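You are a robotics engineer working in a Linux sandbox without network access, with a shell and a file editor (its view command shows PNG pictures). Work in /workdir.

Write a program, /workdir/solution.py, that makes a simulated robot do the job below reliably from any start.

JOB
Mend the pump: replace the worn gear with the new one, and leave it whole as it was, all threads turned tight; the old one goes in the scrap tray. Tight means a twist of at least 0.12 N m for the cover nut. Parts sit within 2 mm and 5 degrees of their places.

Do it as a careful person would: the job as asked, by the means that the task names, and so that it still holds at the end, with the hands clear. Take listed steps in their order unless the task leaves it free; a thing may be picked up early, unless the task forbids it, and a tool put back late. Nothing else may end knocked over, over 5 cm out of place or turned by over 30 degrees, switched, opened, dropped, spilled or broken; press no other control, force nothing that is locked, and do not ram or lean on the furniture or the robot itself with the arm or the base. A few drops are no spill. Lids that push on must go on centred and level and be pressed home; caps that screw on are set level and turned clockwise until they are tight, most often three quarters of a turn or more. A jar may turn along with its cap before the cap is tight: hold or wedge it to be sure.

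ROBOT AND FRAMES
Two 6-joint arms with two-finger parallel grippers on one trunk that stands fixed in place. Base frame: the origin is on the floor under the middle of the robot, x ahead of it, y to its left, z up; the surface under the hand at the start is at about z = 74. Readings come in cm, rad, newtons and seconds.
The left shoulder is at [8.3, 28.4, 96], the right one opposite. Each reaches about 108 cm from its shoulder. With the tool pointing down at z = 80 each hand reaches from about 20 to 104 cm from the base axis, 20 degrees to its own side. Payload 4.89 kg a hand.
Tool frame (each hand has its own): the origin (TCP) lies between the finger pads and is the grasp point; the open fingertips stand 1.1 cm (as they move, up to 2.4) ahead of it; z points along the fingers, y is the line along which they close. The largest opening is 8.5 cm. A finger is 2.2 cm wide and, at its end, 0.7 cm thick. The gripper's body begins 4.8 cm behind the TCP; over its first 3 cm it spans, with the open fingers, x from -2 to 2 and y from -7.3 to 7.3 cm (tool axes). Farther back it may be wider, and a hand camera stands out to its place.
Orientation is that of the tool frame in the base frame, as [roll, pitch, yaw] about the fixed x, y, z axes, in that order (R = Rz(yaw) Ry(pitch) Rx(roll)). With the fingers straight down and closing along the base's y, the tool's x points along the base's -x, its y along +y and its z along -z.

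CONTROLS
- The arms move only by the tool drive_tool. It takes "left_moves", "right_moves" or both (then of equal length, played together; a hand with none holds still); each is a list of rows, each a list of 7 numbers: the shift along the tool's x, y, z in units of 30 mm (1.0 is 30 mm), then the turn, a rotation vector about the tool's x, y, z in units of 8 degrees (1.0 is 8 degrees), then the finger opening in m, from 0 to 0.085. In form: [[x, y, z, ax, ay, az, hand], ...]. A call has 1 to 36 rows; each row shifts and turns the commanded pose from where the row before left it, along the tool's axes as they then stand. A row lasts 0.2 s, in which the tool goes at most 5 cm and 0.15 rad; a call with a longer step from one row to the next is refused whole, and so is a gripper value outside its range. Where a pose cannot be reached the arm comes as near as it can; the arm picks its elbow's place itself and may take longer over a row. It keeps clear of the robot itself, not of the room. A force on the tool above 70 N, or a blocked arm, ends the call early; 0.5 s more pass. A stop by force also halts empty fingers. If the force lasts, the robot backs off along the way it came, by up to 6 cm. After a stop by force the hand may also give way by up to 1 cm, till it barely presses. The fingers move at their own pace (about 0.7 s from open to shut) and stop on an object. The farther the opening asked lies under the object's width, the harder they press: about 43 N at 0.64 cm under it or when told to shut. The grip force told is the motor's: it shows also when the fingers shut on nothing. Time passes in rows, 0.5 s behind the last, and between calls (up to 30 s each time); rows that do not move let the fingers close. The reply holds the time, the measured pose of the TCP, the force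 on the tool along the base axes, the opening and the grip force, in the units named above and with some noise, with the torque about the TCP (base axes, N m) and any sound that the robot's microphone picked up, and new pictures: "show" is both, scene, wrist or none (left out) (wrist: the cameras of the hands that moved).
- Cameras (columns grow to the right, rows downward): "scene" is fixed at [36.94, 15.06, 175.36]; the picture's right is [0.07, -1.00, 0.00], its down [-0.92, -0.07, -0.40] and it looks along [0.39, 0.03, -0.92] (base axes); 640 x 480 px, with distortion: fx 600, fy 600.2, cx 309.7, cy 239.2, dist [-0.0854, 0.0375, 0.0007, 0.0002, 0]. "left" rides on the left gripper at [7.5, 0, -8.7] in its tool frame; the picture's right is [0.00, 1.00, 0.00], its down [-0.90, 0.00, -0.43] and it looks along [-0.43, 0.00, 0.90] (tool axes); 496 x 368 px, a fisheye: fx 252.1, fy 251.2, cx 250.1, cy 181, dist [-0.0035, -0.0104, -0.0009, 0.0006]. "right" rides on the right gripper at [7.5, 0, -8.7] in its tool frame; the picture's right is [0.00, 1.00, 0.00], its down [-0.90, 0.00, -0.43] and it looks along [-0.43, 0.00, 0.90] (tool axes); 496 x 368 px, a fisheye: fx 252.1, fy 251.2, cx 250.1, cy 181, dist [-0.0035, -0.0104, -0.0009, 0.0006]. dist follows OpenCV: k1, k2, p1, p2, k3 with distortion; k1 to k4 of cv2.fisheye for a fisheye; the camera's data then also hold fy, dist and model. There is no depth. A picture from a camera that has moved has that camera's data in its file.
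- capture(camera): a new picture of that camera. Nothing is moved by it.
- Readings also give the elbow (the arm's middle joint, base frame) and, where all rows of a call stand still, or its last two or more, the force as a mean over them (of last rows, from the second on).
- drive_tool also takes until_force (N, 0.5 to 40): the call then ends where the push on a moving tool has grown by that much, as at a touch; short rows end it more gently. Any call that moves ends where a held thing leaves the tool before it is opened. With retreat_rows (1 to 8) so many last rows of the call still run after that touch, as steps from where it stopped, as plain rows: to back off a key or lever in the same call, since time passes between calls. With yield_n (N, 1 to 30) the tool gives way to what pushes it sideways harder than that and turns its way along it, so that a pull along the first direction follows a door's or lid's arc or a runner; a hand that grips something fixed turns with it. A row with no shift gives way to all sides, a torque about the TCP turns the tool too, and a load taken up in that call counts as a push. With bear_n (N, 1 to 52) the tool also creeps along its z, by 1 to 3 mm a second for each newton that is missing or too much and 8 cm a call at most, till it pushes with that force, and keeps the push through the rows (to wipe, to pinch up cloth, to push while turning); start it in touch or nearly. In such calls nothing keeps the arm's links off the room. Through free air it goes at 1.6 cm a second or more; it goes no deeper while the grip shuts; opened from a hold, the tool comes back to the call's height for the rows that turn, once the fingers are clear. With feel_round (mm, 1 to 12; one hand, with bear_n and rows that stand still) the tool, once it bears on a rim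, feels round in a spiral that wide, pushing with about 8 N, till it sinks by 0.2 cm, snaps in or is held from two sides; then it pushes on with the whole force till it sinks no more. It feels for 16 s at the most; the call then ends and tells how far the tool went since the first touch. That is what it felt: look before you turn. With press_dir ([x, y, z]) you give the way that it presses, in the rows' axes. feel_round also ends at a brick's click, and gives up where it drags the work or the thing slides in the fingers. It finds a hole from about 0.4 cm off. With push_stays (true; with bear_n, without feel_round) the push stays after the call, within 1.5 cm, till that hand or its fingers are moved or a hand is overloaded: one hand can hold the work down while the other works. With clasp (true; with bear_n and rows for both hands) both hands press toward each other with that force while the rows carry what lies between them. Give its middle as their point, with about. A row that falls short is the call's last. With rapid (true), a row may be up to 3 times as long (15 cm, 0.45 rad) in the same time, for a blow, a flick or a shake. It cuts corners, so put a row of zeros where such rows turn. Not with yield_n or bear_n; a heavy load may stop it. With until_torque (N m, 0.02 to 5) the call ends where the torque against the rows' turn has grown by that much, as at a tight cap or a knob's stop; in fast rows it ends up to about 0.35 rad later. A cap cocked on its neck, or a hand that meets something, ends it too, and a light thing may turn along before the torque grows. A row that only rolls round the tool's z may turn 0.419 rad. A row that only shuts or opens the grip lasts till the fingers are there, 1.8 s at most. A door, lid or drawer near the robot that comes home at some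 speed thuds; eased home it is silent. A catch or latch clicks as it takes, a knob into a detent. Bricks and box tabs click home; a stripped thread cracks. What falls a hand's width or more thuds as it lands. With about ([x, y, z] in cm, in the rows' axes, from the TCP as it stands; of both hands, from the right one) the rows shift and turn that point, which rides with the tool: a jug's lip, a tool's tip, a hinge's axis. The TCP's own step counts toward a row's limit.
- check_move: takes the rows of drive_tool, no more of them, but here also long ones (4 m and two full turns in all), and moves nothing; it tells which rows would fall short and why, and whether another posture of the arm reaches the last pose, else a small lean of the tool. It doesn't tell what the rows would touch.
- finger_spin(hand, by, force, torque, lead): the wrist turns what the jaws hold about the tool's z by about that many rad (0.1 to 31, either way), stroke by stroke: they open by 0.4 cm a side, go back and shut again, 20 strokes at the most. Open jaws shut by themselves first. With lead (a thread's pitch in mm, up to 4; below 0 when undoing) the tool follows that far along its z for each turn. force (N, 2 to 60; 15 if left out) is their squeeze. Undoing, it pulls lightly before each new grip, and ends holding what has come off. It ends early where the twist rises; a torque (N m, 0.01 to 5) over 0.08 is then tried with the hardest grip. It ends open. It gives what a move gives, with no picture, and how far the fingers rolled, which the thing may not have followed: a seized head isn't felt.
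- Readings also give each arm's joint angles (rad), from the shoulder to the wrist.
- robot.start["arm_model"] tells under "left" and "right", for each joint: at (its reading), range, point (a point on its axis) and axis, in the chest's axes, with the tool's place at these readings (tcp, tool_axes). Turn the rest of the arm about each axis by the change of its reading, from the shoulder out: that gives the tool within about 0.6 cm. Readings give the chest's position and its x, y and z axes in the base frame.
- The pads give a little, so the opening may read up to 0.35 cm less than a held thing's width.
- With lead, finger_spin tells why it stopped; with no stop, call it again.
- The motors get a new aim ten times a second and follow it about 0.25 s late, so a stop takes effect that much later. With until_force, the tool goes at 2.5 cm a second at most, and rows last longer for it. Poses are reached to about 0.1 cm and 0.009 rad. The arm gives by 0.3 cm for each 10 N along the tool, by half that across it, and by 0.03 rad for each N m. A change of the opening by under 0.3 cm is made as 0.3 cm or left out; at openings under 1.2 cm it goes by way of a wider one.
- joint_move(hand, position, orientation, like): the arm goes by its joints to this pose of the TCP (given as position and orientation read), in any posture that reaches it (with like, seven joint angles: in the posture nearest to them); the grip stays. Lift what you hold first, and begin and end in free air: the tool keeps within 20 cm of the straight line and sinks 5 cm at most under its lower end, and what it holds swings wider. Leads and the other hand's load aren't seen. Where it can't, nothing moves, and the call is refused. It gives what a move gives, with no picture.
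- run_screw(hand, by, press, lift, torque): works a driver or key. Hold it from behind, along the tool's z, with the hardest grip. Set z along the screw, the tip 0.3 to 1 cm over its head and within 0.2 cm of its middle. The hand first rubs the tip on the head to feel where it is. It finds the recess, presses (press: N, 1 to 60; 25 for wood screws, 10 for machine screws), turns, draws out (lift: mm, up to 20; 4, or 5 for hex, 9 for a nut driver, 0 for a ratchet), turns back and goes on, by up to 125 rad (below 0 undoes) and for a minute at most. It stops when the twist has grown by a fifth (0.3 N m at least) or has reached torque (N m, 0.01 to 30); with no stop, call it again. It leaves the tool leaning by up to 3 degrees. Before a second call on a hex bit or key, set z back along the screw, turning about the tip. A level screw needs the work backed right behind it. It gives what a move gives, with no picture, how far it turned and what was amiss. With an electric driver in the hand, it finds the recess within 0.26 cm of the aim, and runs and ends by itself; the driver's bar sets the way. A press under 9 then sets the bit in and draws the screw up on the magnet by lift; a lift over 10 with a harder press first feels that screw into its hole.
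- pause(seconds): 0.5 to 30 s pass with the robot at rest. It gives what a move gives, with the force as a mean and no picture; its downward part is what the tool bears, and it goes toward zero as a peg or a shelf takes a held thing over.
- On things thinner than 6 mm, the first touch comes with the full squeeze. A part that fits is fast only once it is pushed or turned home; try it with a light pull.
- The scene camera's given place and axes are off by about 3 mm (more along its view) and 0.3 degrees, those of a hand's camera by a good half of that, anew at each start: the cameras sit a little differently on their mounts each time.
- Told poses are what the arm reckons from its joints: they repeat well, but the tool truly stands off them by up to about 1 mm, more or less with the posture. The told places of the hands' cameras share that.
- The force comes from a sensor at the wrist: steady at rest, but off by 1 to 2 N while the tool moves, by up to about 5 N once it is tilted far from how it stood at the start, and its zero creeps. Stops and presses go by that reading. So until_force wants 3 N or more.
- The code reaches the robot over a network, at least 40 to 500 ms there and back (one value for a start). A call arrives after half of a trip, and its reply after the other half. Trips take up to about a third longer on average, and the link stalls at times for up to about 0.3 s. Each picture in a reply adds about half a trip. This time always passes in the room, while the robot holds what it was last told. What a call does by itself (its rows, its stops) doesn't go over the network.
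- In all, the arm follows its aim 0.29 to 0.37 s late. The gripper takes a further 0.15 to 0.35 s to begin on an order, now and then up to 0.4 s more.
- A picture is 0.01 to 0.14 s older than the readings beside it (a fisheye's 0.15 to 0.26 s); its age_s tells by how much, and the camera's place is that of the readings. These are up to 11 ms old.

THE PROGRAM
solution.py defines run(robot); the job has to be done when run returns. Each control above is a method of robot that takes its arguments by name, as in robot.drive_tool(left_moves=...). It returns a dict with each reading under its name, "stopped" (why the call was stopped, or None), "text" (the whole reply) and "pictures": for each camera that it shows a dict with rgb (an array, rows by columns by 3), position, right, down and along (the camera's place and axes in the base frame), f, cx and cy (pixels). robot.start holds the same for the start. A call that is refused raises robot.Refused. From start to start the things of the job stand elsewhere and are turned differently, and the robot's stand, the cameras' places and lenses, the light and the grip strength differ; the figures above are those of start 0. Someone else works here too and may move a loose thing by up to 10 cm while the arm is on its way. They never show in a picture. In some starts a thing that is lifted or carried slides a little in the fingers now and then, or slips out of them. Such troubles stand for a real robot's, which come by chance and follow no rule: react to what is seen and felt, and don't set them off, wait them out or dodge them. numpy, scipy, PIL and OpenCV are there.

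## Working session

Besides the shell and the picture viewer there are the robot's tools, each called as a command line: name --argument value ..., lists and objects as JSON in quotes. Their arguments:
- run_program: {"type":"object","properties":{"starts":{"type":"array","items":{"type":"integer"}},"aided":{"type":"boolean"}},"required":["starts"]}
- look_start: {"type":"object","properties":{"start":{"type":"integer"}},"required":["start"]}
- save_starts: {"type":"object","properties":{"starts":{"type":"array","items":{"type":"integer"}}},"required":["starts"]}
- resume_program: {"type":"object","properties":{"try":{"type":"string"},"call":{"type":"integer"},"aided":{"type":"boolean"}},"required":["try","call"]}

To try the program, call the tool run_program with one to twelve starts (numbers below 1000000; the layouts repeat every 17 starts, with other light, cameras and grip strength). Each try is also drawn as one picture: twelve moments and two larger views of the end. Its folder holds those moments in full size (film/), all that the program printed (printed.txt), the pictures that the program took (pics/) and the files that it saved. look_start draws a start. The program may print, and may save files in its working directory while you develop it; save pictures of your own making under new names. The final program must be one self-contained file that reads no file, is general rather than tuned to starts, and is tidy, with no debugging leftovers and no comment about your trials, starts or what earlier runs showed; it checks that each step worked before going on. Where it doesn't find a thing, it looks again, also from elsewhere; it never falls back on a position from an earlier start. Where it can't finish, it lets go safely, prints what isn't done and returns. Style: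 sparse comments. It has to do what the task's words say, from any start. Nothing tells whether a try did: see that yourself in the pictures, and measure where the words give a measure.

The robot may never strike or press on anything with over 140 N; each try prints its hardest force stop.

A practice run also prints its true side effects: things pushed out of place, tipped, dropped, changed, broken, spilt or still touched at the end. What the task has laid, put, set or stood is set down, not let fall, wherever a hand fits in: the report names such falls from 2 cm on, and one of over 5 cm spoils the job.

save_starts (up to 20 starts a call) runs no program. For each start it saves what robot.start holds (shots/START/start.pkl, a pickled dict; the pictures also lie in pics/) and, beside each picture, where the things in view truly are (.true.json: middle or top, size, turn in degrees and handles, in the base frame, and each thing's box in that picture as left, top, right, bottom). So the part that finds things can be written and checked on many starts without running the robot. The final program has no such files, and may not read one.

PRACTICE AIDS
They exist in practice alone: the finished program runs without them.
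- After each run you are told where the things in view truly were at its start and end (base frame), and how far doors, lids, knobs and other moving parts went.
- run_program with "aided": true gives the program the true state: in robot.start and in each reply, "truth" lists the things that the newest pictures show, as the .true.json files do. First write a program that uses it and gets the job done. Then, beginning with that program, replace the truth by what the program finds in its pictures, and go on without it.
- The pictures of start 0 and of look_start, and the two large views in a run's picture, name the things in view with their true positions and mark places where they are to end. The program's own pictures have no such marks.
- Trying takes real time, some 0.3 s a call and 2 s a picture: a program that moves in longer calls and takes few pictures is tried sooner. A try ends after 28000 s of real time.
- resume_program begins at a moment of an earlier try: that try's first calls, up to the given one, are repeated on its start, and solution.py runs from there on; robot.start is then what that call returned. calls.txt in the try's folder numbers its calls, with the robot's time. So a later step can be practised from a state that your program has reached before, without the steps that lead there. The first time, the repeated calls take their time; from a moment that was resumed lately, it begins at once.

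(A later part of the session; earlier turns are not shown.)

View /workdir/v/card.png

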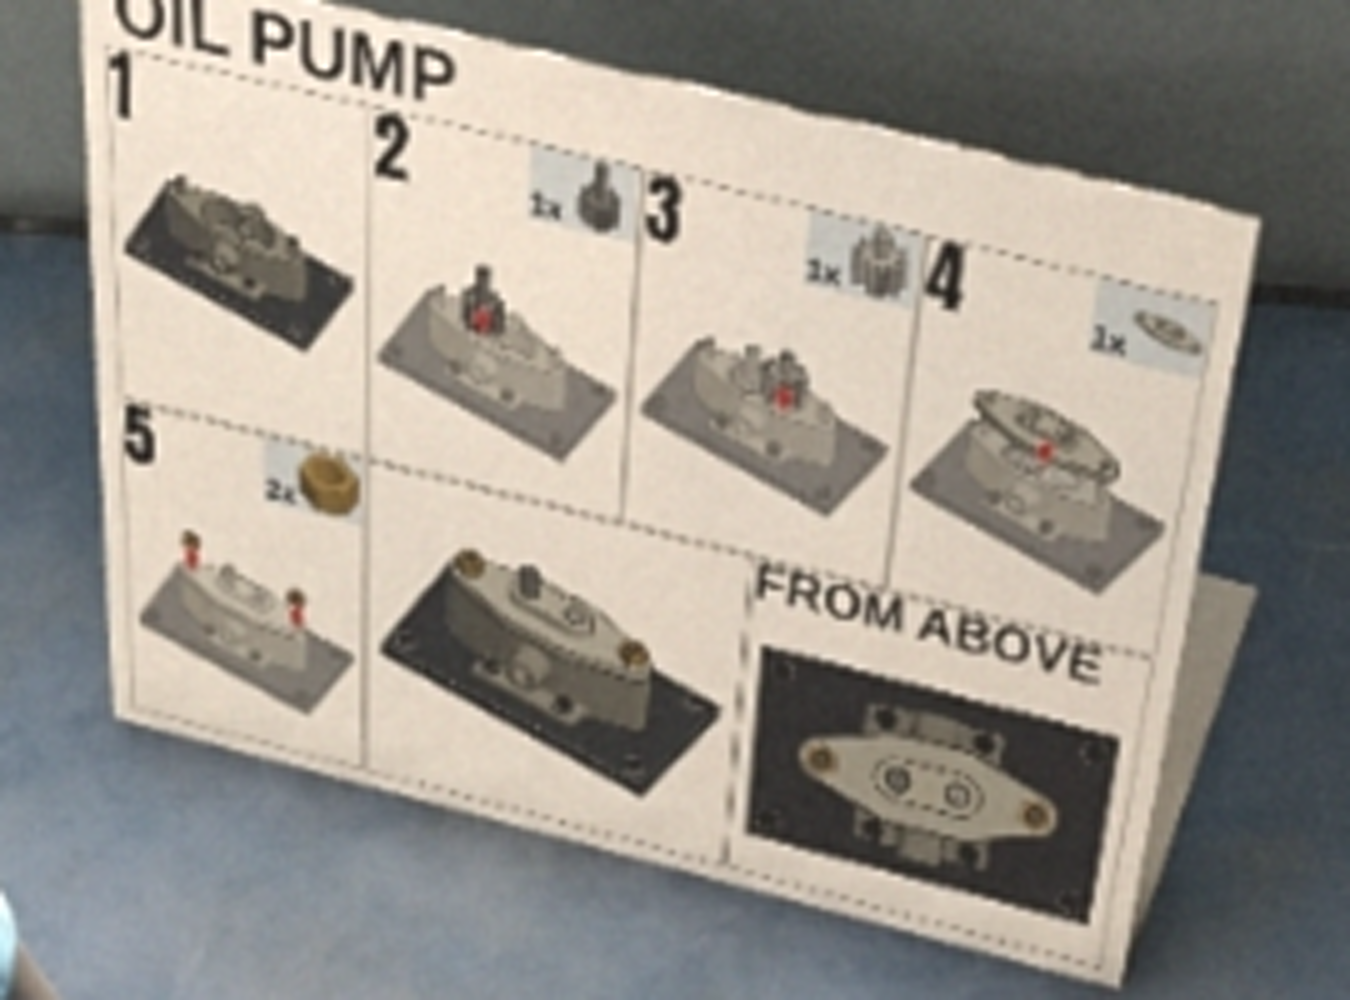

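View /workdir/v/pump.png

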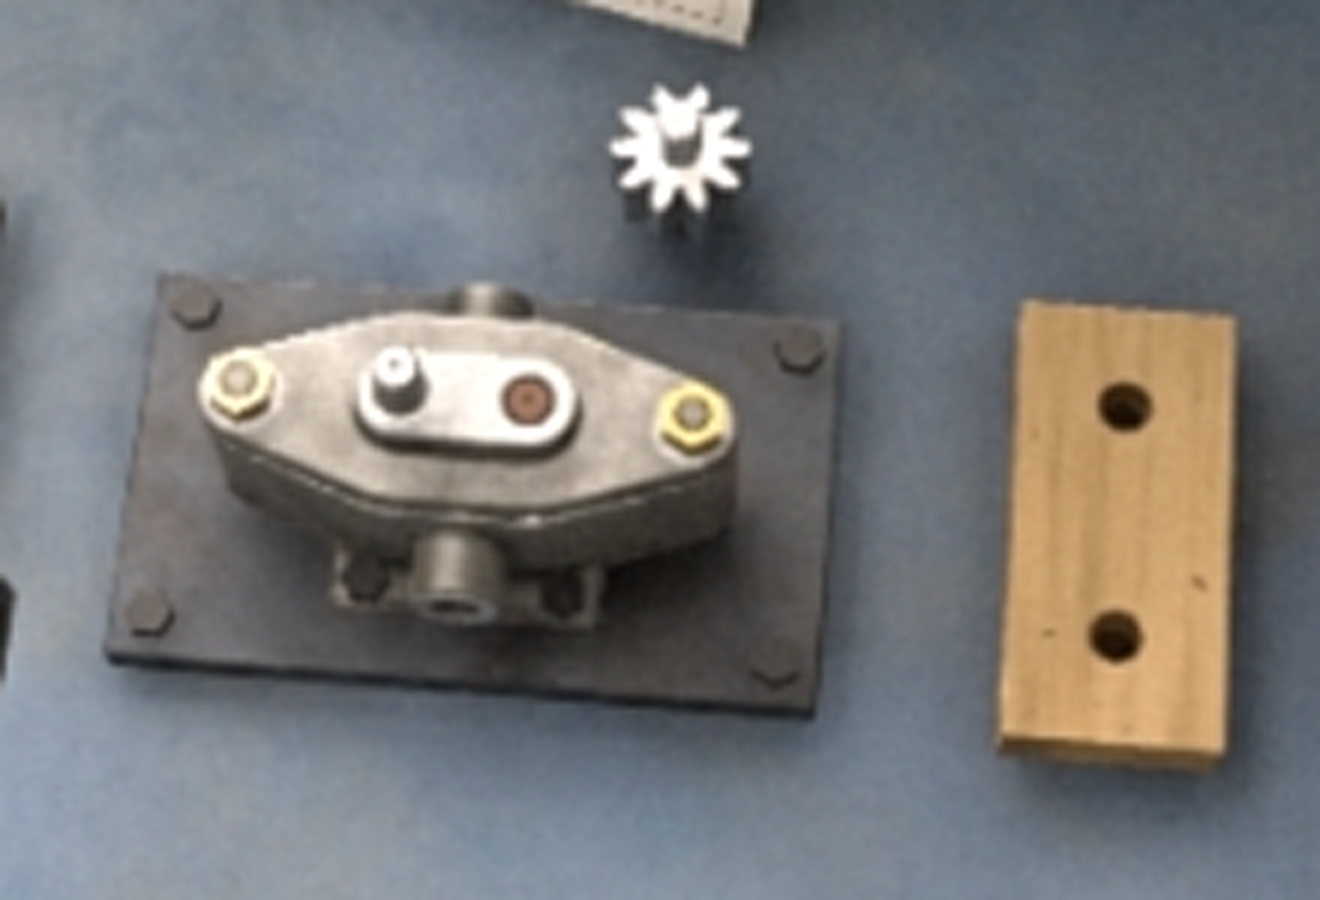

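View /workdir/v/sc0.png

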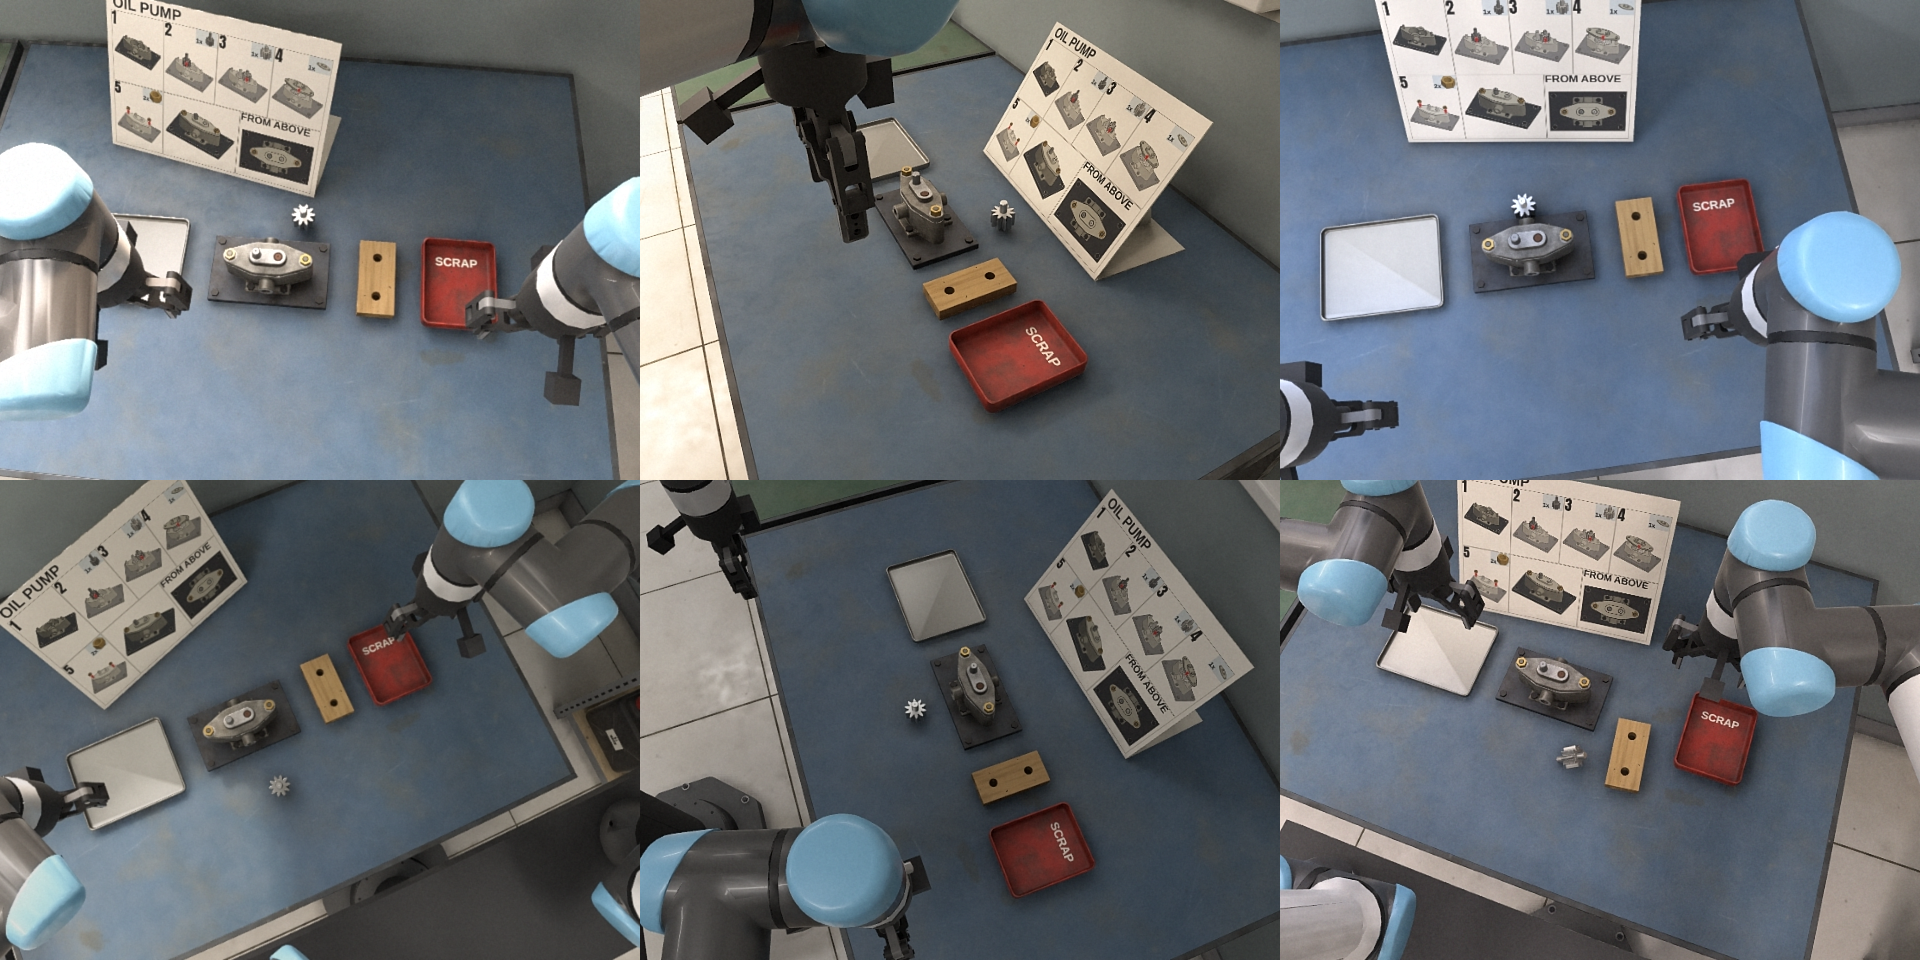

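View /workdir/v/sc1.png

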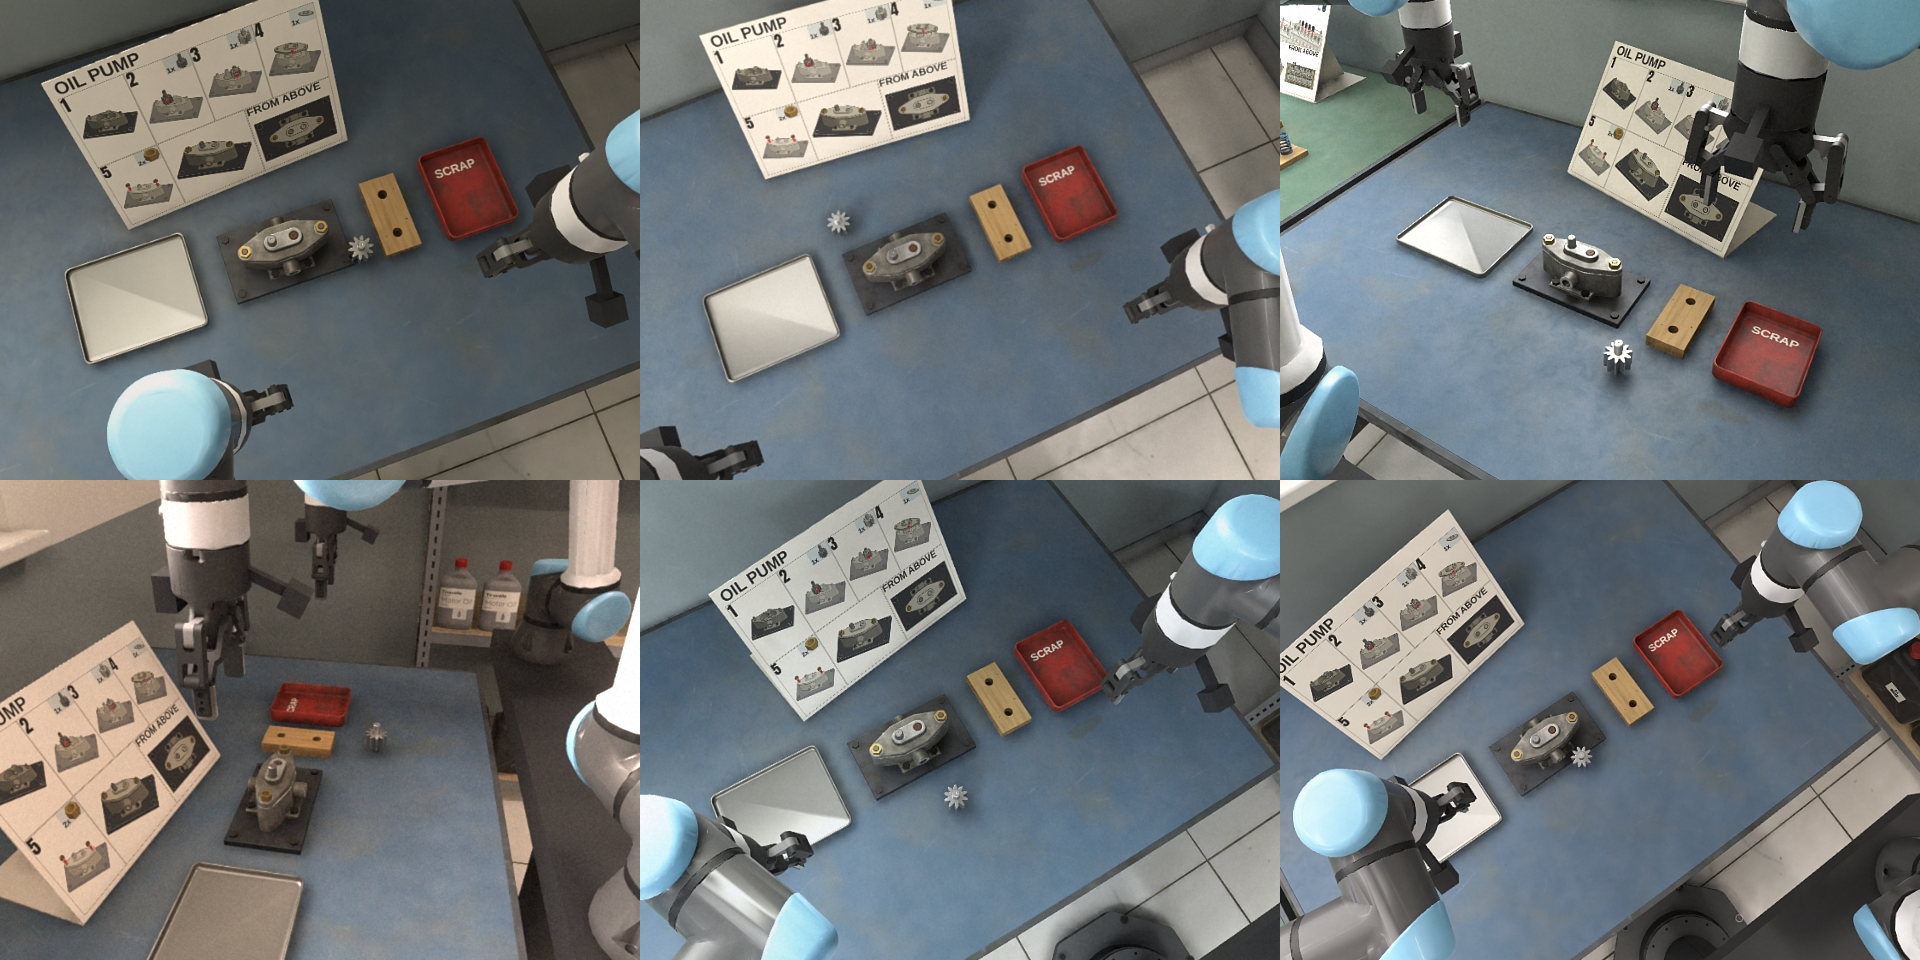

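View /workdir/v/sc2.png

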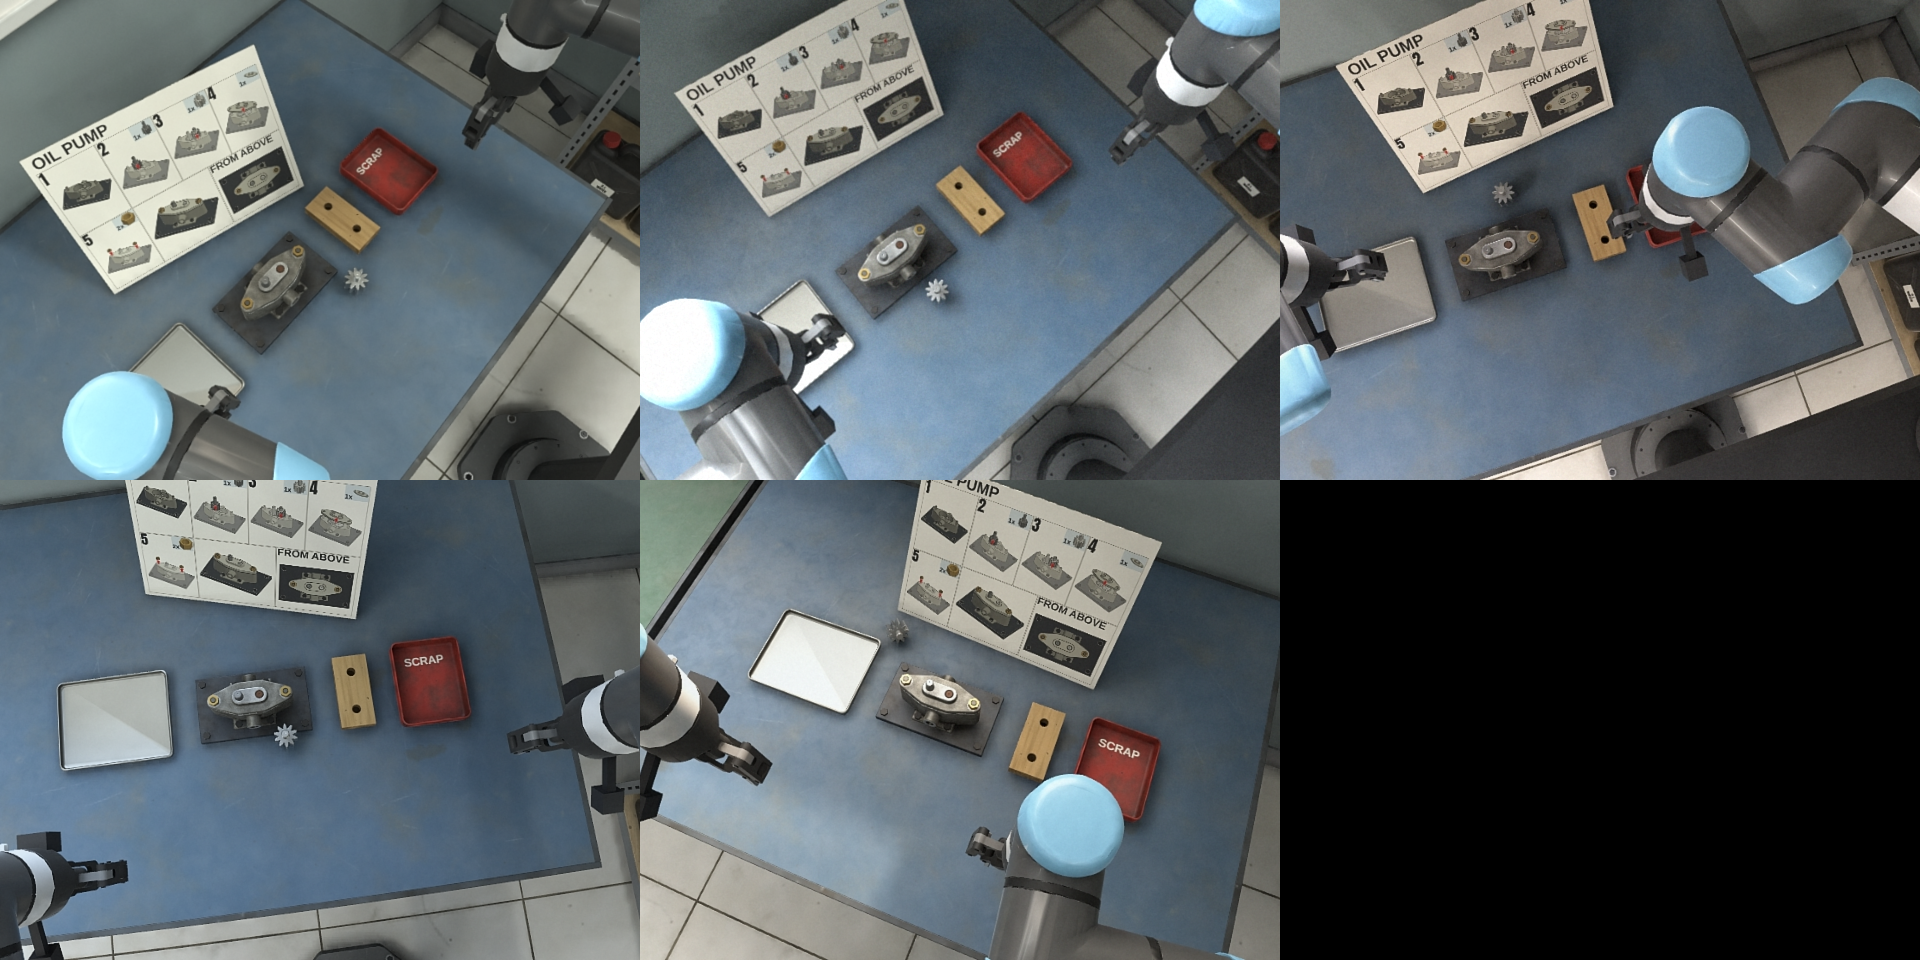

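```bash
cd /workdir; python3 -c "
import json,pickle,numpy as np
for i in range(17):
    s=pickle.load(open(f'shots/{i}/start.pkl','rb'))
    T={}
    for c in ['scene','left','right']:
        for t in json.load(open(f'shots/{i}/pics/000_{c}.true.json'))['things']:
            if 'centre' in t: T[(t['name'],tuple(t['centre']))]=t
    print('---',i,'L',s['left_position'],s['left_orientation'],'R',s['right_position'],s['right_orientation'],'chest',s['chest position'],'scene',s['pictures']['scene']['position'],s['pictures']['scene']['f'],s['pictures']['left']['f'])
    for k,t in sorted(T.items()):
        print('   ',t['name'],t['centre'],t['size'],t['yaw'],t['tilt'],t['foot_top_z'])
"
```

```text
--- 0 L [55.49, 36.8, 109.3] [-3.141, -0.002, 3.14] R [55.56, -7.47, 110.73] [-3.141, 0.002, -3.141] chest [-0.01, 0.01, 95.99] scene [ 36.94  15.06 175.36] 600.0 252.1
    cover nut [73.5, 18.6, 81.7] [1.7, 2.0, 1.0] -90.0 0 [81.2, 82.2]
    cover nut [73.5, 31.4, 81.7] [1.7, 2.0, 1.0] -90.0 0 [81.2, 82.2]
    long drive gear [73.5, 26.8, 80.1] [4.3, 4.1, 8.2] -90.0 0 [76.0, 84.2]
    new gear [83.6, 19.8, 77.1] [4.3, 4.1, 6.3] -50.0 0 [74.0, 80.3]
    pump cover [73.5, 25.0, 81.2] [15.4, 5.7, 2.0] -90.0 0 [80.2, 82.2]
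    scrap tray [73.5, -8.5, 75.5] [13.0, 16.0, 3.0] -90.0 0 [74.0, 77.0]
    steel parts tray [74.0, 51.5, 74.7] [21.5, 17.0, 1.4] -90.0 0 [74.0, 75.4]
    wooden gear block [73.5, 6.0, 75.1] [6.4, 13.6, 2.2] -90.0 0 [74.0, 76.2]
    worn gear [73.5, 23.2, 79.1] [4.3, 4.1, 6.3] -72.0 0 [76.0, 82.3]
--- 1 L [62.4, 47.93, 111.19] [3.142, 0.0, -3.142] R [47.29, -3.84, 110.88] [3.142, 0.0, -3.141] chest [-0.01, -0.0, 95.98] scene [ 40.09 -41.23 139.04] 547.3 252.1
    cover nut [68.5, 23.6, 81.7] [1.7, 2.0, 1.0] -90.0 0 [81.2, 82.2]
    cover nut [68.5, 36.4, 81.7] [1.7, 2.0, 1.0] -90.0 0 [81.2, 82.2]
    long drive gear [68.5, 31.8, 80.1] [4.3, 4.1, 8.2] -90.0 0 [76.0, 84.2]
    new gear [80.9, 22.2, 77.1] [4.3, 4.1, 6.3] 35.0 0 [74.0, 80.3]
    pump cover [68.5, 30.0, 81.2] [15.4, 5.7, 2.0] -90.0 0 [80.2, 82.2]
    scrap tray [68.5, -3.5, 75.5] [13.0, 16.0, 3.0] -90.0 0 [74.0, 77.0]
    steel parts tray [69.0, 56.5, 74.7] [21.5, 17.0, 1.4] -90.0 0 [74.0, 75.4]
    wooden gear block [68.5, 11.0, 75.1] [6.4, 13.6, 2.2] -90.0 0 [74.0, 76.2]
    worn gear [68.5, 28.2, 79.1] [4.3, 4.1, 6.3] -72.0 0 [76.0, 82.3]
--- 2 L [47.17, 4.87, 110.16] [-3.142, 0.0, 3.141] R [52.22, -39.9, 109.08] [-3.14, 0.0, -3.141] chest [-0.0, 0.01, 96.01] scene [ 44.88 -21.59 176.29] 600.0 252.1
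    cover nut [73.5, -21.4, 81.7] [1.7, 2.0, 1.0] -90.0 0 [81.2, 82.2]
    cover nut [73.5, -8.6, 81.7] [1.7, 2.0, 1.0] -90.0 0 [81.2, 82.2]
    long drive gear [73.5, -13.2, 80.1] [4.3, 4.1, 8.2] -90.0 0 [76.0, 84.2]
    new gear [81.0, -14.7, 77.1] [4.3, 4.1, 6.3] 57.0 0 [74.0, 80.3]
    pump cover [73.5, -15.0, 81.2] [15.4, 5.7, 2.0] -90.0 0 [80.2, 82.2]
    scrap tray [73.5, -48.5, 75.5] [13.0, 16.0, 3.0] -90.0 0 [74.0, 77.0]
    wooden gear block [73.5, -34.0, 75.1] [6.4, 13.6, 2.2] -90.0 0 [74.0, 76.2]
    worn gear [73.5, -16.8, 79.1] [4.3, 4.1, 6.3] -72.0 0 [76.0, 82.3]
--- 3 L [49.81, 46.86, 104.09] [-3.142, 0.0, 3.142] R [54.6, -12.51, 106.99] [3.14, 0.0, -3.141] chest [-0.0, -0.0, 96.02] scene [ 34.74  15.28 176.45] 495.3 252.1
    cover nut [58.5, 13.6, 81.7] [1.7, 2.0, 1.0] -90.0 0 [81.2, 82.2]
    cover nut [58.5, 26.4, 81.7] [1.7, 2.0, 1.0] -90.0 0 [81.2, 82.2]
    long drive gear [58.5, 21.8, 80.1] [4.3, 4.1, 8.2] -90.0 0 [76.0, 84.2]
    new gear [43.5, 18.0, 77.1] [4.3, 4.1, 6.3] 42.0 0 [74.0, 80.3]
    pump cover [58.5, 20.0, 81.2] [15.4, 5.7, 2.0] -90.0 0 [80.2, 82.2]
    scrap tray [58.5, -13.5, 75.5] [13.0, 16.0, 3.0] -90.0 0 [74.0, 77.0]
    steel parts tray [59.0, 46.5, 74.7] [21.5, 17.0, 1.4] -90.0 0 [74.0, 75.4]
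    wooden gear block [58.5, 1.0, 75.1] [6.4, 13.6, 2.2] -90.0 0 [74.0, 76.2]
    worn gear [58.5, 18.2, 79.1] [4.3, 4.1, 6.3] -72.0 0 [76.0, 82.3]
--- 4 L [55.45, 7.83, 107.78] [3.142, -0.002, -3.142] R [62.36, -45.27, 106.37] [3.142, 0.002, -3.142] chest [-0.01, 0.01, 95.99] scene [ 67.46 -52.38 172.26] 525.1 252.1
    cover nut [88.5, -16.4, 81.7] [1.7, 2.0, 1.0] -90.0 0 [81.2, 82.2]
    cover nut [88.5, -3.6, 81.7] [1.7, 2.0, 1.0] -90.0 0 [81.2, 82.2]
    long drive gear [88.5, -8.2, 80.1] [4.3, 4.1, 8.2] -90.0 0 [76.0, 84.2]
    new gear [75.7, -10.3, 77.1] [4.3, 4.1, 6.3] 150.0 0 [74.0, 80.3]
    pump cover [88.5, -10.0, 81.2] [15.4, 5.7, 2.0] -90.0 0 [80.2, 82.2]
    scrap tray [88.5, -43.5, 75.5] [13.0, 16.0, 3.0] -90.0 0 [74.0, 77.0]
    wooden gear block [88.5, -29.0, 75.1] [6.4, 13.6, 2.2] -90.0 0 [74.0, 76.2]
    worn gear [88.5, -11.8, 79.1] [4.3, 4.1, 6.3] -72.0 0 [76.0, 82.3]
--- 5 L [52.4, 34.23, 104.63] [-3.141, 0.0, -3.142] R [55.66, -6.64, 106.16] [3.14, 0.0, 3.14] chest [0.01, 0.0, 96.02] scene [ 17.94  -1.57 173.83] 539.5 252.1
    cover nut [58.5, 13.6, 81.7] [1.7, 2.0, 1.0] -90.0 0 [81.2, 82.2]
    cover nut [58.5, 26.4, 81.7] [1.7, 2.0, 1.0] -90.0 0 [81.2, 82.2]
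    leaflet [81.9, 26.7, 87.3] [42.0, 19.3, 26.5] -84.0 0 [74.0, 100.5]
    long drive gear [58.5, 21.8, 80.1] [4.3, 4.1, 8.2] -90.0 0 [76.0, 84.2]
    new gear [45.4, 11.6, 76.2] [4.3, 4.1, 6.3] 40.0 123 [72.1, 80.4]
    pump cover [58.5, 20.0, 81.2] [15.4, 5.7, 2.0] -90.0 0 [80.2, 82.2]
    scrap tray [58.5, -13.5, 75.5] [13.0, 16.0, 3.0] -90.0 0 [74.0, 77.0]
    steel parts tray [59.0, 46.5, 74.7] [21.5, 17.0, 1.4] -90.0 0 [74.0, 75.4]
    wooden gear block [49.7, 1.6, 75.1] [6.4, 13.6, 2.2] -83.0 0 [74.0, 76.2]
    worn gear [58.5, 18.2, 79.1] [4.3, 4.1, 6.3] -72.0 0 [76.0, 82.3]
--- 6 L [54.45, 13.12, 105.89] [3.141, -0.002, -3.142] R [60.03, -24.05, 111.13] [-3.141, 0.002, -3.14] chest [-0.01, -0.0, 95.99] scene [ 52.79   3.77 173.89] 600.0 252.1
    cover nut [78.5, -6.4, 81.7] [1.7, 2.0, 1.0] -90.0 0 [81.2, 82.2]
    cover nut [78.5, 6.4, 81.7] [1.7, 2.0, 1.0] -90.0 0 [81.2, 82.2]
    long drive gear [78.5, 1.8, 80.1] [4.3, 4.1, 8.2] -90.0 0 [76.0, 84.2]
    new gear [74.0, -11.9, 77.1] [4.3, 4.1, 6.3] 48.0 0 [74.0, 80.3]
    pump cover [78.5, 0.0, 81.2] [15.4, 5.7, 2.0] -90.0 0 [80.2, 82.2]
    scrap tray [78.5, -33.5, 75.5] [13.0, 16.0, 3.0] -90.0 0 [74.0, 77.0]
    steel parts tray [79.0, 26.5, 74.7] [21.5, 17.0, 1.4] -90.0 0 [74.0, 75.4]
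    wooden gear block [78.5, -19.0, 75.1] [6.4, 13.6, 2.2] -90.0 0 [74.0, 76.2]
    worn gear [78.5, -1.8, 79.1] [4.3, 4.1, 6.3] -72.0 0 [76.0, 82.3]
--- 7 L [55.0, 10.73, 111.62] [-3.142, 0.0, -3.142] R [52.5, -47.8, 106.61] [3.141, 0.0, 3.141] chest [0.0, -0.01, 96.01] scene [ 51.09 -16.33 179.94] 586.1 252.1
    cover nut [78.5, -26.4, 81.7] [1.7, 2.0, 1.0] -90.0 0 [81.2, 82.2]
    cover nut [78.5, -13.6, 81.7] [1.7, 2.0, 1.0] -90.0 0 [81.2, 82.2]
    long drive gear [78.5, -18.2, 80.1] [4.3, 4.1, 8.2] -90.0 0 [76.0, 84.2]
    new gear [89.8, -11.4, 77.1] [4.3, 4.1, 6.3] 52.0 0 [74.0, 80.3]
    pump cover [78.5, -20.0, 81.2] [15.4, 5.7, 2.0] -90.0 0 [80.2, 82.2]
    scrap tray [78.5, -53.5, 75.5] [13.0, 16.0, 3.0] -90.0 0 [74.0, 77.0]
    steel parts tray [79.0, 6.5, 74.7] [21.5, 17.0, 1.4] -90.0 0 [74.0, 75.4]
    wooden gear block [78.5, -39.0, 75.1] [6.4, 13.6, 2.2] -90.0 0 [74.0, 76.2]
    worn gear [78.5, -21.8, 79.1] [4.3, 4.1, 6.3] -72.0 0 [76.0, 82.3]
--- 8 L [61.92, 50.31, 101.94] [-3.141, 0.0, 3.14] R [47.19, -5.04, 111.92] [-3.14, -0.002, 3.142] chest [0.0, 0.02, 96.0] scene [ -2.86 -15.28 146.76] 600.0 252.1
    cover nut [63.5, 18.6, 81.7] [1.7, 2.0, 1.0] -90.0 0 [81.2, 82.2]
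    cover nut [63.5, 31.4, 81.7] [1.7, 2.0, 1.0] -90.0 0 [81.2, 82.2]
    long drive gear [63.5, 26.8, 80.1] [4.3, 4.1, 8.2] -90.0 0 [76.0, 84.2]
    new gear [49.9, 10.6, 77.1] [4.3, 4.1, 6.3] 54.0 0 [74.0, 80.3]
    pump cover [63.5, 25.0, 81.2] [15.4, 5.7, 2.0] -90.0 0 [80.2, 82.2]
    scrap tray [63.5, -8.5, 75.5] [13.0, 16.0, 3.0] -90.0 0 [74.0, 77.0]
    steel parts tray [64.0, 51.5, 74.7] [21.5, 17.0, 1.4] -90.0 0 [74.0, 75.4]
    wooden gear block [63.5, 6.0, 75.1] [6.4, 13.6, 2.2] -90.0 0 [74.0, 76.2]
    worn gear [63.5, 23.2, 79.1] [4.3, 4.1, 6.3] -72.0 0 [76.0, 82.3]
--- 9 L [57.79, 43.02, 109.53] [-3.141, -0.002, -3.14] R [55.22, -9.46, 103.74] [-3.142, 0.0, 3.14] chest [0.01, 0.0, 95.99] scene [ 39.61  91.33 136.41] 557.6 252.1
    cover nut [58.5, 13.6, 81.7] [1.7, 2.0, 1.0] -90.0 0 [81.2, 82.2]
    cover nut [58.5, 26.4, 81.7] [1.7, 2.0, 1.0] -90.0 0 [81.2, 82.2]
    leaflet [85.2, 27.0, 87.3] [42.0, 19.3, 26.5] -98.0 0 [74.0, 100.5]
    long drive gear [58.5, 21.8, 80.1] [4.3, 4.1, 8.2] -90.0 0 [76.0, 84.2]
    new gear [43.4, 0.0, 77.1] [4.3, 4.1, 6.3] -119.0 0 [74.0, 80.3]
    pump cover [58.5, 20.0, 81.2] [15.4, 5.7, 2.0] -90.0 0 [80.2, 82.2]
    scrap tray [58.5, -13.5, 75.5] [13.0, 16.0, 3.0] -90.0 0 [74.0, 77.0]
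    steel parts tray [59.0, 46.5, 74.7] [21.5, 17.0, 1.4] -90.0 0 [74.0, 75.4]
    wooden gear block [58.5, 1.0, 75.1] [6.4, 13.6, 2.2] -90.0 0 [74.0, 76.2]
    worn gear [58.5, 18.2, 79.1] [4.3, 4.1, 6.3] -72.0 0 [76.0, 82.3]
--- 10 L [57.78, 51.89, 103.24] [3.141, -0.002, -3.14] R [55.95, -2.43, 107.44] [3.14, 0.0, 3.14] chest [0.01, 0.02, 95.99] scene [ 41.31  34.91 171.94] 542.4 252.1
    cover nut [73.5, 18.6, 81.7] [1.7, 2.0, 1.0] -90.0 0 [81.2, 82.2]
    cover nut [73.5, 31.4, 81.7] [1.7, 2.0, 1.0] -90.0 0 [81.2, 82.2]
    long drive gear [73.5, 26.8, 80.1] [4.3, 4.1, 8.2] -90.0 0 [76.0, 84.2]
    new gear [60.2, 22.9, 77.1] [4.3, 4.1, 6.3] -169.0 0 [74.0, 80.3]
    pump cover [73.5, 25.0, 81.2] [15.4, 5.7, 2.0] -90.0 0 [80.2, 82.2]
    scrap tray [73.5, -8.5, 75.5] [13.0, 16.0, 3.0] -90.0 0 [74.0, 77.0]
    steel parts tray [74.0, 51.5, 74.7] [21.5, 17.0, 1.4] -90.0 0 [74.0, 75.4]
    wooden gear block [73.5, 6.0, 75.1] [6.4, 13.6, 2.2] -90.0 0 [74.0, 76.2]
    worn gear [73.5, 23.2, 79.1] [4.3, 4.1, 6.3] -72.0 0 [76.0, 82.3]
--- 11 L [61.53, 20.93, 105.53] [-3.141, 0.0, -3.141] R [60.0, -34.61, 104.27] [3.141, 0.0, 3.142] chest [-0.01, 0.01, 96.0] scene [ 46.73   4.51 177.73] 508.3 252.1
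    cover nut [68.5, -6.4, 81.7] [1.7, 2.0, 1.0] -90.0 0 [81.2, 82.2]
    cover nut [68.5, 6.4, 81.7] [1.7, 2.0, 1.0] -90.0 0 [81.2, 82.2]
    leaflet [99.0, 11.8, 87.3] [42.0, 19.3, 26.5] -79.0 0 [74.0, 100.5]
    long drive gear [68.5, 1.8, 80.1] [4.3, 4.1, 8.2] -90.0 0 [76.0, 84.2]
    new gear [61.6, -3.8, 77.1] [4.3, 4.1, 6.3] -14.0 0 [74.0, 80.3]
    pump cover [68.5, 0.0, 81.2] [15.4, 5.7, 2.0] -90.0 0 [80.2, 82.2]
    scrap tray [68.5, -33.5, 75.5] [13.0, 16.0, 3.0] -90.0 0 [74.0, 77.0]
    steel parts tray [69.0, 26.5, 74.7] [21.5, 17.0, 1.4] -90.0 0 [74.0, 75.4]
    wooden gear block [68.5, -19.0, 75.1] [6.4, 13.6, 2.2] -90.0 0 [74.0, 76.2]
    worn gear [68.5, -1.8, 79.1] [4.3, 4.1, 6.3] -72.0 0 [76.0, 82.3]
--- 12 L [64.91, 46.48, 101.79] [3.141, -0.004, -3.141] R [64.21, -13.41, 104.77] [-3.141, 0.0, -3.14] chest [0.01, -0.0, 96.0] scene [ 52.27  40.19 170.27] 541.9 252.1
    cover nut [78.5, 13.6, 81.7] [1.7, 2.0, 1.0] -90.0 0 [81.2, 82.2]
    cover nut [78.5, 26.4, 81.7] [1.7, 2.0, 1.0] -90.0 0 [81.2, 82.2]
    long drive gear [78.5, 21.8, 80.1] [4.3, 4.1, 8.2] -90.0 0 [76.0, 84.2]
    new gear [68.2, 9.5, 77.1] [4.3, 4.1, 6.3] -43.0 0 [74.0, 80.3]
    pump cover [78.5, 20.0, 81.2] [15.4, 5.7, 2.0] -90.0 0 [80.2, 82.2]
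    scrap tray [78.5, -13.5, 75.5] [13.0, 16.0, 3.0] -90.0 0 [74.0, 77.0]
    steel parts tray [79.0, 46.5, 74.7] [21.5, 17.0, 1.4] -90.0 0 [74.0, 75.4]
    wooden gear block [78.5, 1.0, 75.1] [6.4, 13.6, 2.2] -90.0 0 [74.0, 76.2]
    worn gear [78.5, 18.2, 79.1] [4.3, 4.1, 6.3] -72.0 0 [76.0, 82.3]
--- 13 L [62.34, 24.8, 108.34] [3.141, 0.0, 3.141] R [56.77, -30.25, 106.79] [3.14, 0.0, 3.14] chest [0.02, -0.01, 95.99] scene [ 48.52  12.41 171.99] 514.2 252.1
    cover nut [73.5, -1.4, 81.7] [1.7, 2.0, 1.0] -90.0 0 [81.2, 82.2]
    cover nut [73.5, 11.4, 81.7] [1.7, 2.0, 1.0] -90.0 0 [81.2, 82.2]
    long drive gear [73.5, 6.8, 80.1] [4.3, 4.1, 8.2] -90.0 0 [76.0, 84.2]
    new gear [63.4, 3.0, 77.1] [4.3, 4.1, 6.3] 149.0 0 [74.0, 80.3]
    pump cover [73.5, 5.0, 81.2] [15.4, 5.7, 2.0] -90.0 0 [80.2, 82.2]
    scrap tray [73.5, -28.5, 75.5] [13.0, 16.0, 3.0] -90.0 0 [74.0, 77.0]
    steel parts tray [74.0, 31.5, 74.7] [21.5, 17.0, 1.4] -90.0 0 [74.0, 75.4]
    wooden gear block [73.5, -14.0, 75.1] [6.4, 13.6, 2.2] -90.0 0 [74.0, 76.2]
    worn gear [73.5, 3.2, 79.1] [4.3, 4.1, 6.3] -72.0 0 [76.0, 82.3]
--- 14 L [60.2, 42.49, 107.32] [3.142, 0.0, 3.142] R [56.07, 0.22, 103.53] [-3.141, 0.002, 3.142] chest [0.0, 0.0, 95.98] scene [ 44.8   13.72 172.26] 515.0 252.1
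    cover nut [63.5, 18.6, 81.7] [1.7, 2.0, 1.0] -90.0 0 [81.2, 82.2]
    cover nut [63.5, 31.4, 81.7] [1.7, 2.0, 1.0] -90.0 0 [81.2, 82.2]
    leaflet [92.6, 17.5, 87.3] [42.0, 19.3, 26.5] -83.0 0 [74.0, 100.5]
    long drive gear [63.5, 26.8, 80.1] [4.3, 4.1, 8.2] -90.0 0 [76.0, 84.2]
    new gear [74.3, 21.7, 77.1] [4.3, 4.1, 6.3] -73.0 0 [74.0, 80.3]
    pump cover [63.5, 25.0, 81.2] [15.4, 5.7, 2.0] -90.0 0 [80.2, 82.2]
    scrap tray [63.5, -8.5, 75.5] [13.0, 16.0, 3.0] -90.0 0 [74.0, 77.0]
    steel parts tray [64.0, 51.5, 74.7] [21.5, 17.0, 1.4] -90.0 0 [74.0, 75.4]
    wooden gear block [63.5, 6.0, 75.1] [6.4, 13.6, 2.2] -90.0 0 [74.0, 76.2]
    worn gear [63.5, 23.2, 79.1] [4.3, 4.1, 6.3] -72.0 0 [76.0, 82.3]
--- 15 L [57.2, 36.9, 105.82] [3.141, 0.0, -3.14] R [66.19, -25.03, 107.09] [3.14, 0.0, -3.141] chest [-0.0, 0.0, 95.99] scene [ 59.52   7.49 176.36] 551.0 252.1
    cover nut [83.5, 8.6, 81.7] [1.7, 2.0, 1.0] -90.0 0 [81.2, 82.2]
    cover nut [83.5, 21.4, 81.7] [1.7, 2.0, 1.0] -90.0 0 [81.2, 82.2]
    long drive gear [83.5, 16.8, 80.1] [4.3, 4.1, 8.2] -90.0 0 [76.0, 84.2]
    new gear [76.3, 9.6, 77.1] [4.3, 4.1, 6.3] -1.0 0 [74.0, 80.3]
    pump cover [83.5, 15.0, 81.2] [15.4, 5.7, 2.0] -90.0 0 [80.2, 82.2]
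    scrap tray [83.5, -18.5, 75.5] [13.0, 16.0, 3.0] -90.0 0 [74.0, 77.0]
    steel parts tray [84.0, 41.5, 74.7] [21.5, 17.0, 1.4] -90.0 0 [74.0, 75.4]
    wooden gear block [83.5, -4.0, 75.1] [6.4, 13.6, 2.2] -90.0 0 [74.0, 76.2]
    worn gear [83.5, 13.2, 79.1] [4.3, 4.1, 6.3] -72.0 0 [76.0, 82.3]
--- 16 L [54.02, 14.76, 110.06] [-3.141, 0.0, 3.141] R [56.61, -22.34, 101.66] [3.142, 0.0, -3.142] chest [0.01, -0.01, 96.0] scene [ 45.3  -17.16 170.82] 562.1 252.1
    cover nut [83.5, -6.4, 81.7] [1.7, 2.0, 1.0] -90.0 0 [81.2, 82.2]
    cover nut [83.5, 6.4, 81.7] [1.7, 2.0, 1.0] -90.0 0 [81.2, 82.2]
    long drive gear [83.5, 1.8, 80.1] [4.3, 4.1, 8.2] -90.0 0 [76.0, 84.2]
    new gear [95.2, 13.8, 76.2] [4.3, 4.1, 6.3] -29.0 123 [72.1, 80.4]
    pump cover [83.5, 0.0, 81.2] [15.4, 5.7, 2.0] -90.0 0 [80.2, 82.2]
    scrap tray [83.5, -33.5, 75.5] [13.0, 16.0, 3.0] -90.0 0 [74.0, 77.0]
    wooden gear block [83.5, -19.0, 75.1] [6.4, 13.6, 2.2] -90.0 0 [74.0, 76.2]
    worn gear [83.5, -1.8, 79.1] [4.3, 4.1, 6.3] -72.0 0 [76.0, 82.3]
```

```bash
cd /workdir; mkdir -p dev; cat > dev/base.py <<'EOF'
import math, pickle
import numpy as np
import cv2
from scipy.spatial.transform import Rotation as Rot

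def rot_of(rpy): return Rot.from_euler('xyz', rpy).as_matrix()
def Rz(a): return Rot.from_euler('z', a).as_matrix()
DOWN = np.diag([-1., 1., -1.])
def down(yaw=0.): return Rz(yaw) @ DOWN

class Bot:
    def __init__(s, robot):
        s.r = robot; s.last = dict(robot.start); s.n = 0
        s.grip = {h: min(8.5, s.last[h+'_width']) for h in ('left', 'right')}
        s.log = []
    def pose(s, h):
        return np.array(s.last[h+'_position'], float), rot_of(s.last[h+'_orientation'])
    def call(s, name, **kw):
        r = getattr(s.r, name)(**kw)
        s.last.update(r)
        return r
    def brief(s, h, tag=''):
        l = s.last
        print(tag, 't', l['time'], l[h+'_position'], l[h+'_orientation'], 'F', l[h+'_contact_force'], 'T', l[h+'_wrist_torque'], 'w', l[h+'_width'], l[h+'_grip_force'], 'j6', l[h+'_joint angles'][-1], l['stopped'])
    def rows(s, h, p1, R1, step=4.0, turn=0.14, p0=None, R0=None):
        if p0 is None: p0, R0 = s.pose(h)
        rv = Rot.from_matrix(R0.T @ R1).as_rotvec()
        n = max(1, int(math.ceil(np.linalg.norm(p1-p0)/step)), int(math.ceil(np.linalg.norm(rv)/turn)))
        out = []
        for i in range(n):
            Ri = R0 @ Rot.from_rotvec(rv*i/n).as_matrix()
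            out.append(list(Ri.T @ (p1-p0)/n/3) + list(np.degrees(rv)/n/8) + [s.grip[h]/100])
        return [[float(v) for v in r] for r in out]
    def go(s, h, p, R=None, step=4.0, grip=None, **kw):
        if R is None: R = s.pose(h)[1]
        if grip is not None: s.grip[h] = grip
        rows = s.rows(h, np.array(p, float), R, step)
        for i in range(0, len(rows), 36):
            r = s.call('drive_tool', **{h+'_moves': rows[i:i+36]}, **kw)
            if r['stopped']: break
        return r
    def setgrip(s, h, w):
        s.grip[h] = w
        return s.call('drive_tool', **{h+'_moves': [[0, 0, 0, 0, 0, 0, w/100]]})
    def snap(s, cam, tag=''):
        r = s.call('capture', camera=cam)
        pickle.dump(r, open(f'snap_{s.n:03d}_{cam}{tag}.pkl', 'wb')); s.n += 1
        return r
def truth(r, name):
    return [t for t in r['truth'] if t['name'] == name and 'centre' in t]
EOF
cat dev/base.py > solution.py; cat >> solution.py <<'EOF'
def run(robot):
    b = Bot(robot)
    print(type(robot.start['truth']), str(robot.start['truth'])[:600])
    c = np.array([73.5, 25.0, 82.0]); h='left'
    r = b.go(h, c+[0,0,12], down(0)); print(r['text']); b.snap(h)
    for yaw in (0, 90, 170, -90):
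        b.go(h, c+[0,0,6], down(math.radians(yaw)) if yaw!=-90 else down(0)); 
        if yaw==-90: b.go(h, c+[0,0,6], down(math.radians(yaw)))
        b.brief(h); b.snap(h)
    b.go(h, c+[0,0,6], down(0))
    b.go(h, c+[7.5,0,4], down(0)); b.brief(h); b.snap(h)
    g = np.array([83.6,19.8,80.3])
    b.go(h, c+[0,0,8], down(0))
    b.go(h, g+[0,0,8], down(math.radians(-90)))
    b.go(h, g+[0,0,3], down(math.radians(-90))); b.brief(h); b.snap(h)
    b.go(h, g+[0,0,8], down(math.radians(-90)))
    b.go(h, g+[0,-12,8], down(math.radians(90-45)))
    R = down(math.radians(90)) @ Rot.from_euler('y', math.radians(-25)).as_matrix()
    b.go(h, g+[0,-6,3], R); b.brief(h); r=b.snap(h)
    b.setgrip(h, 2.0); b.brief(h); b.snap(h)
    b.setgrip(h, 0); b.brief(h); b.snap(h)
    print(r['text'])
EOF
```

```text
(no output)
```

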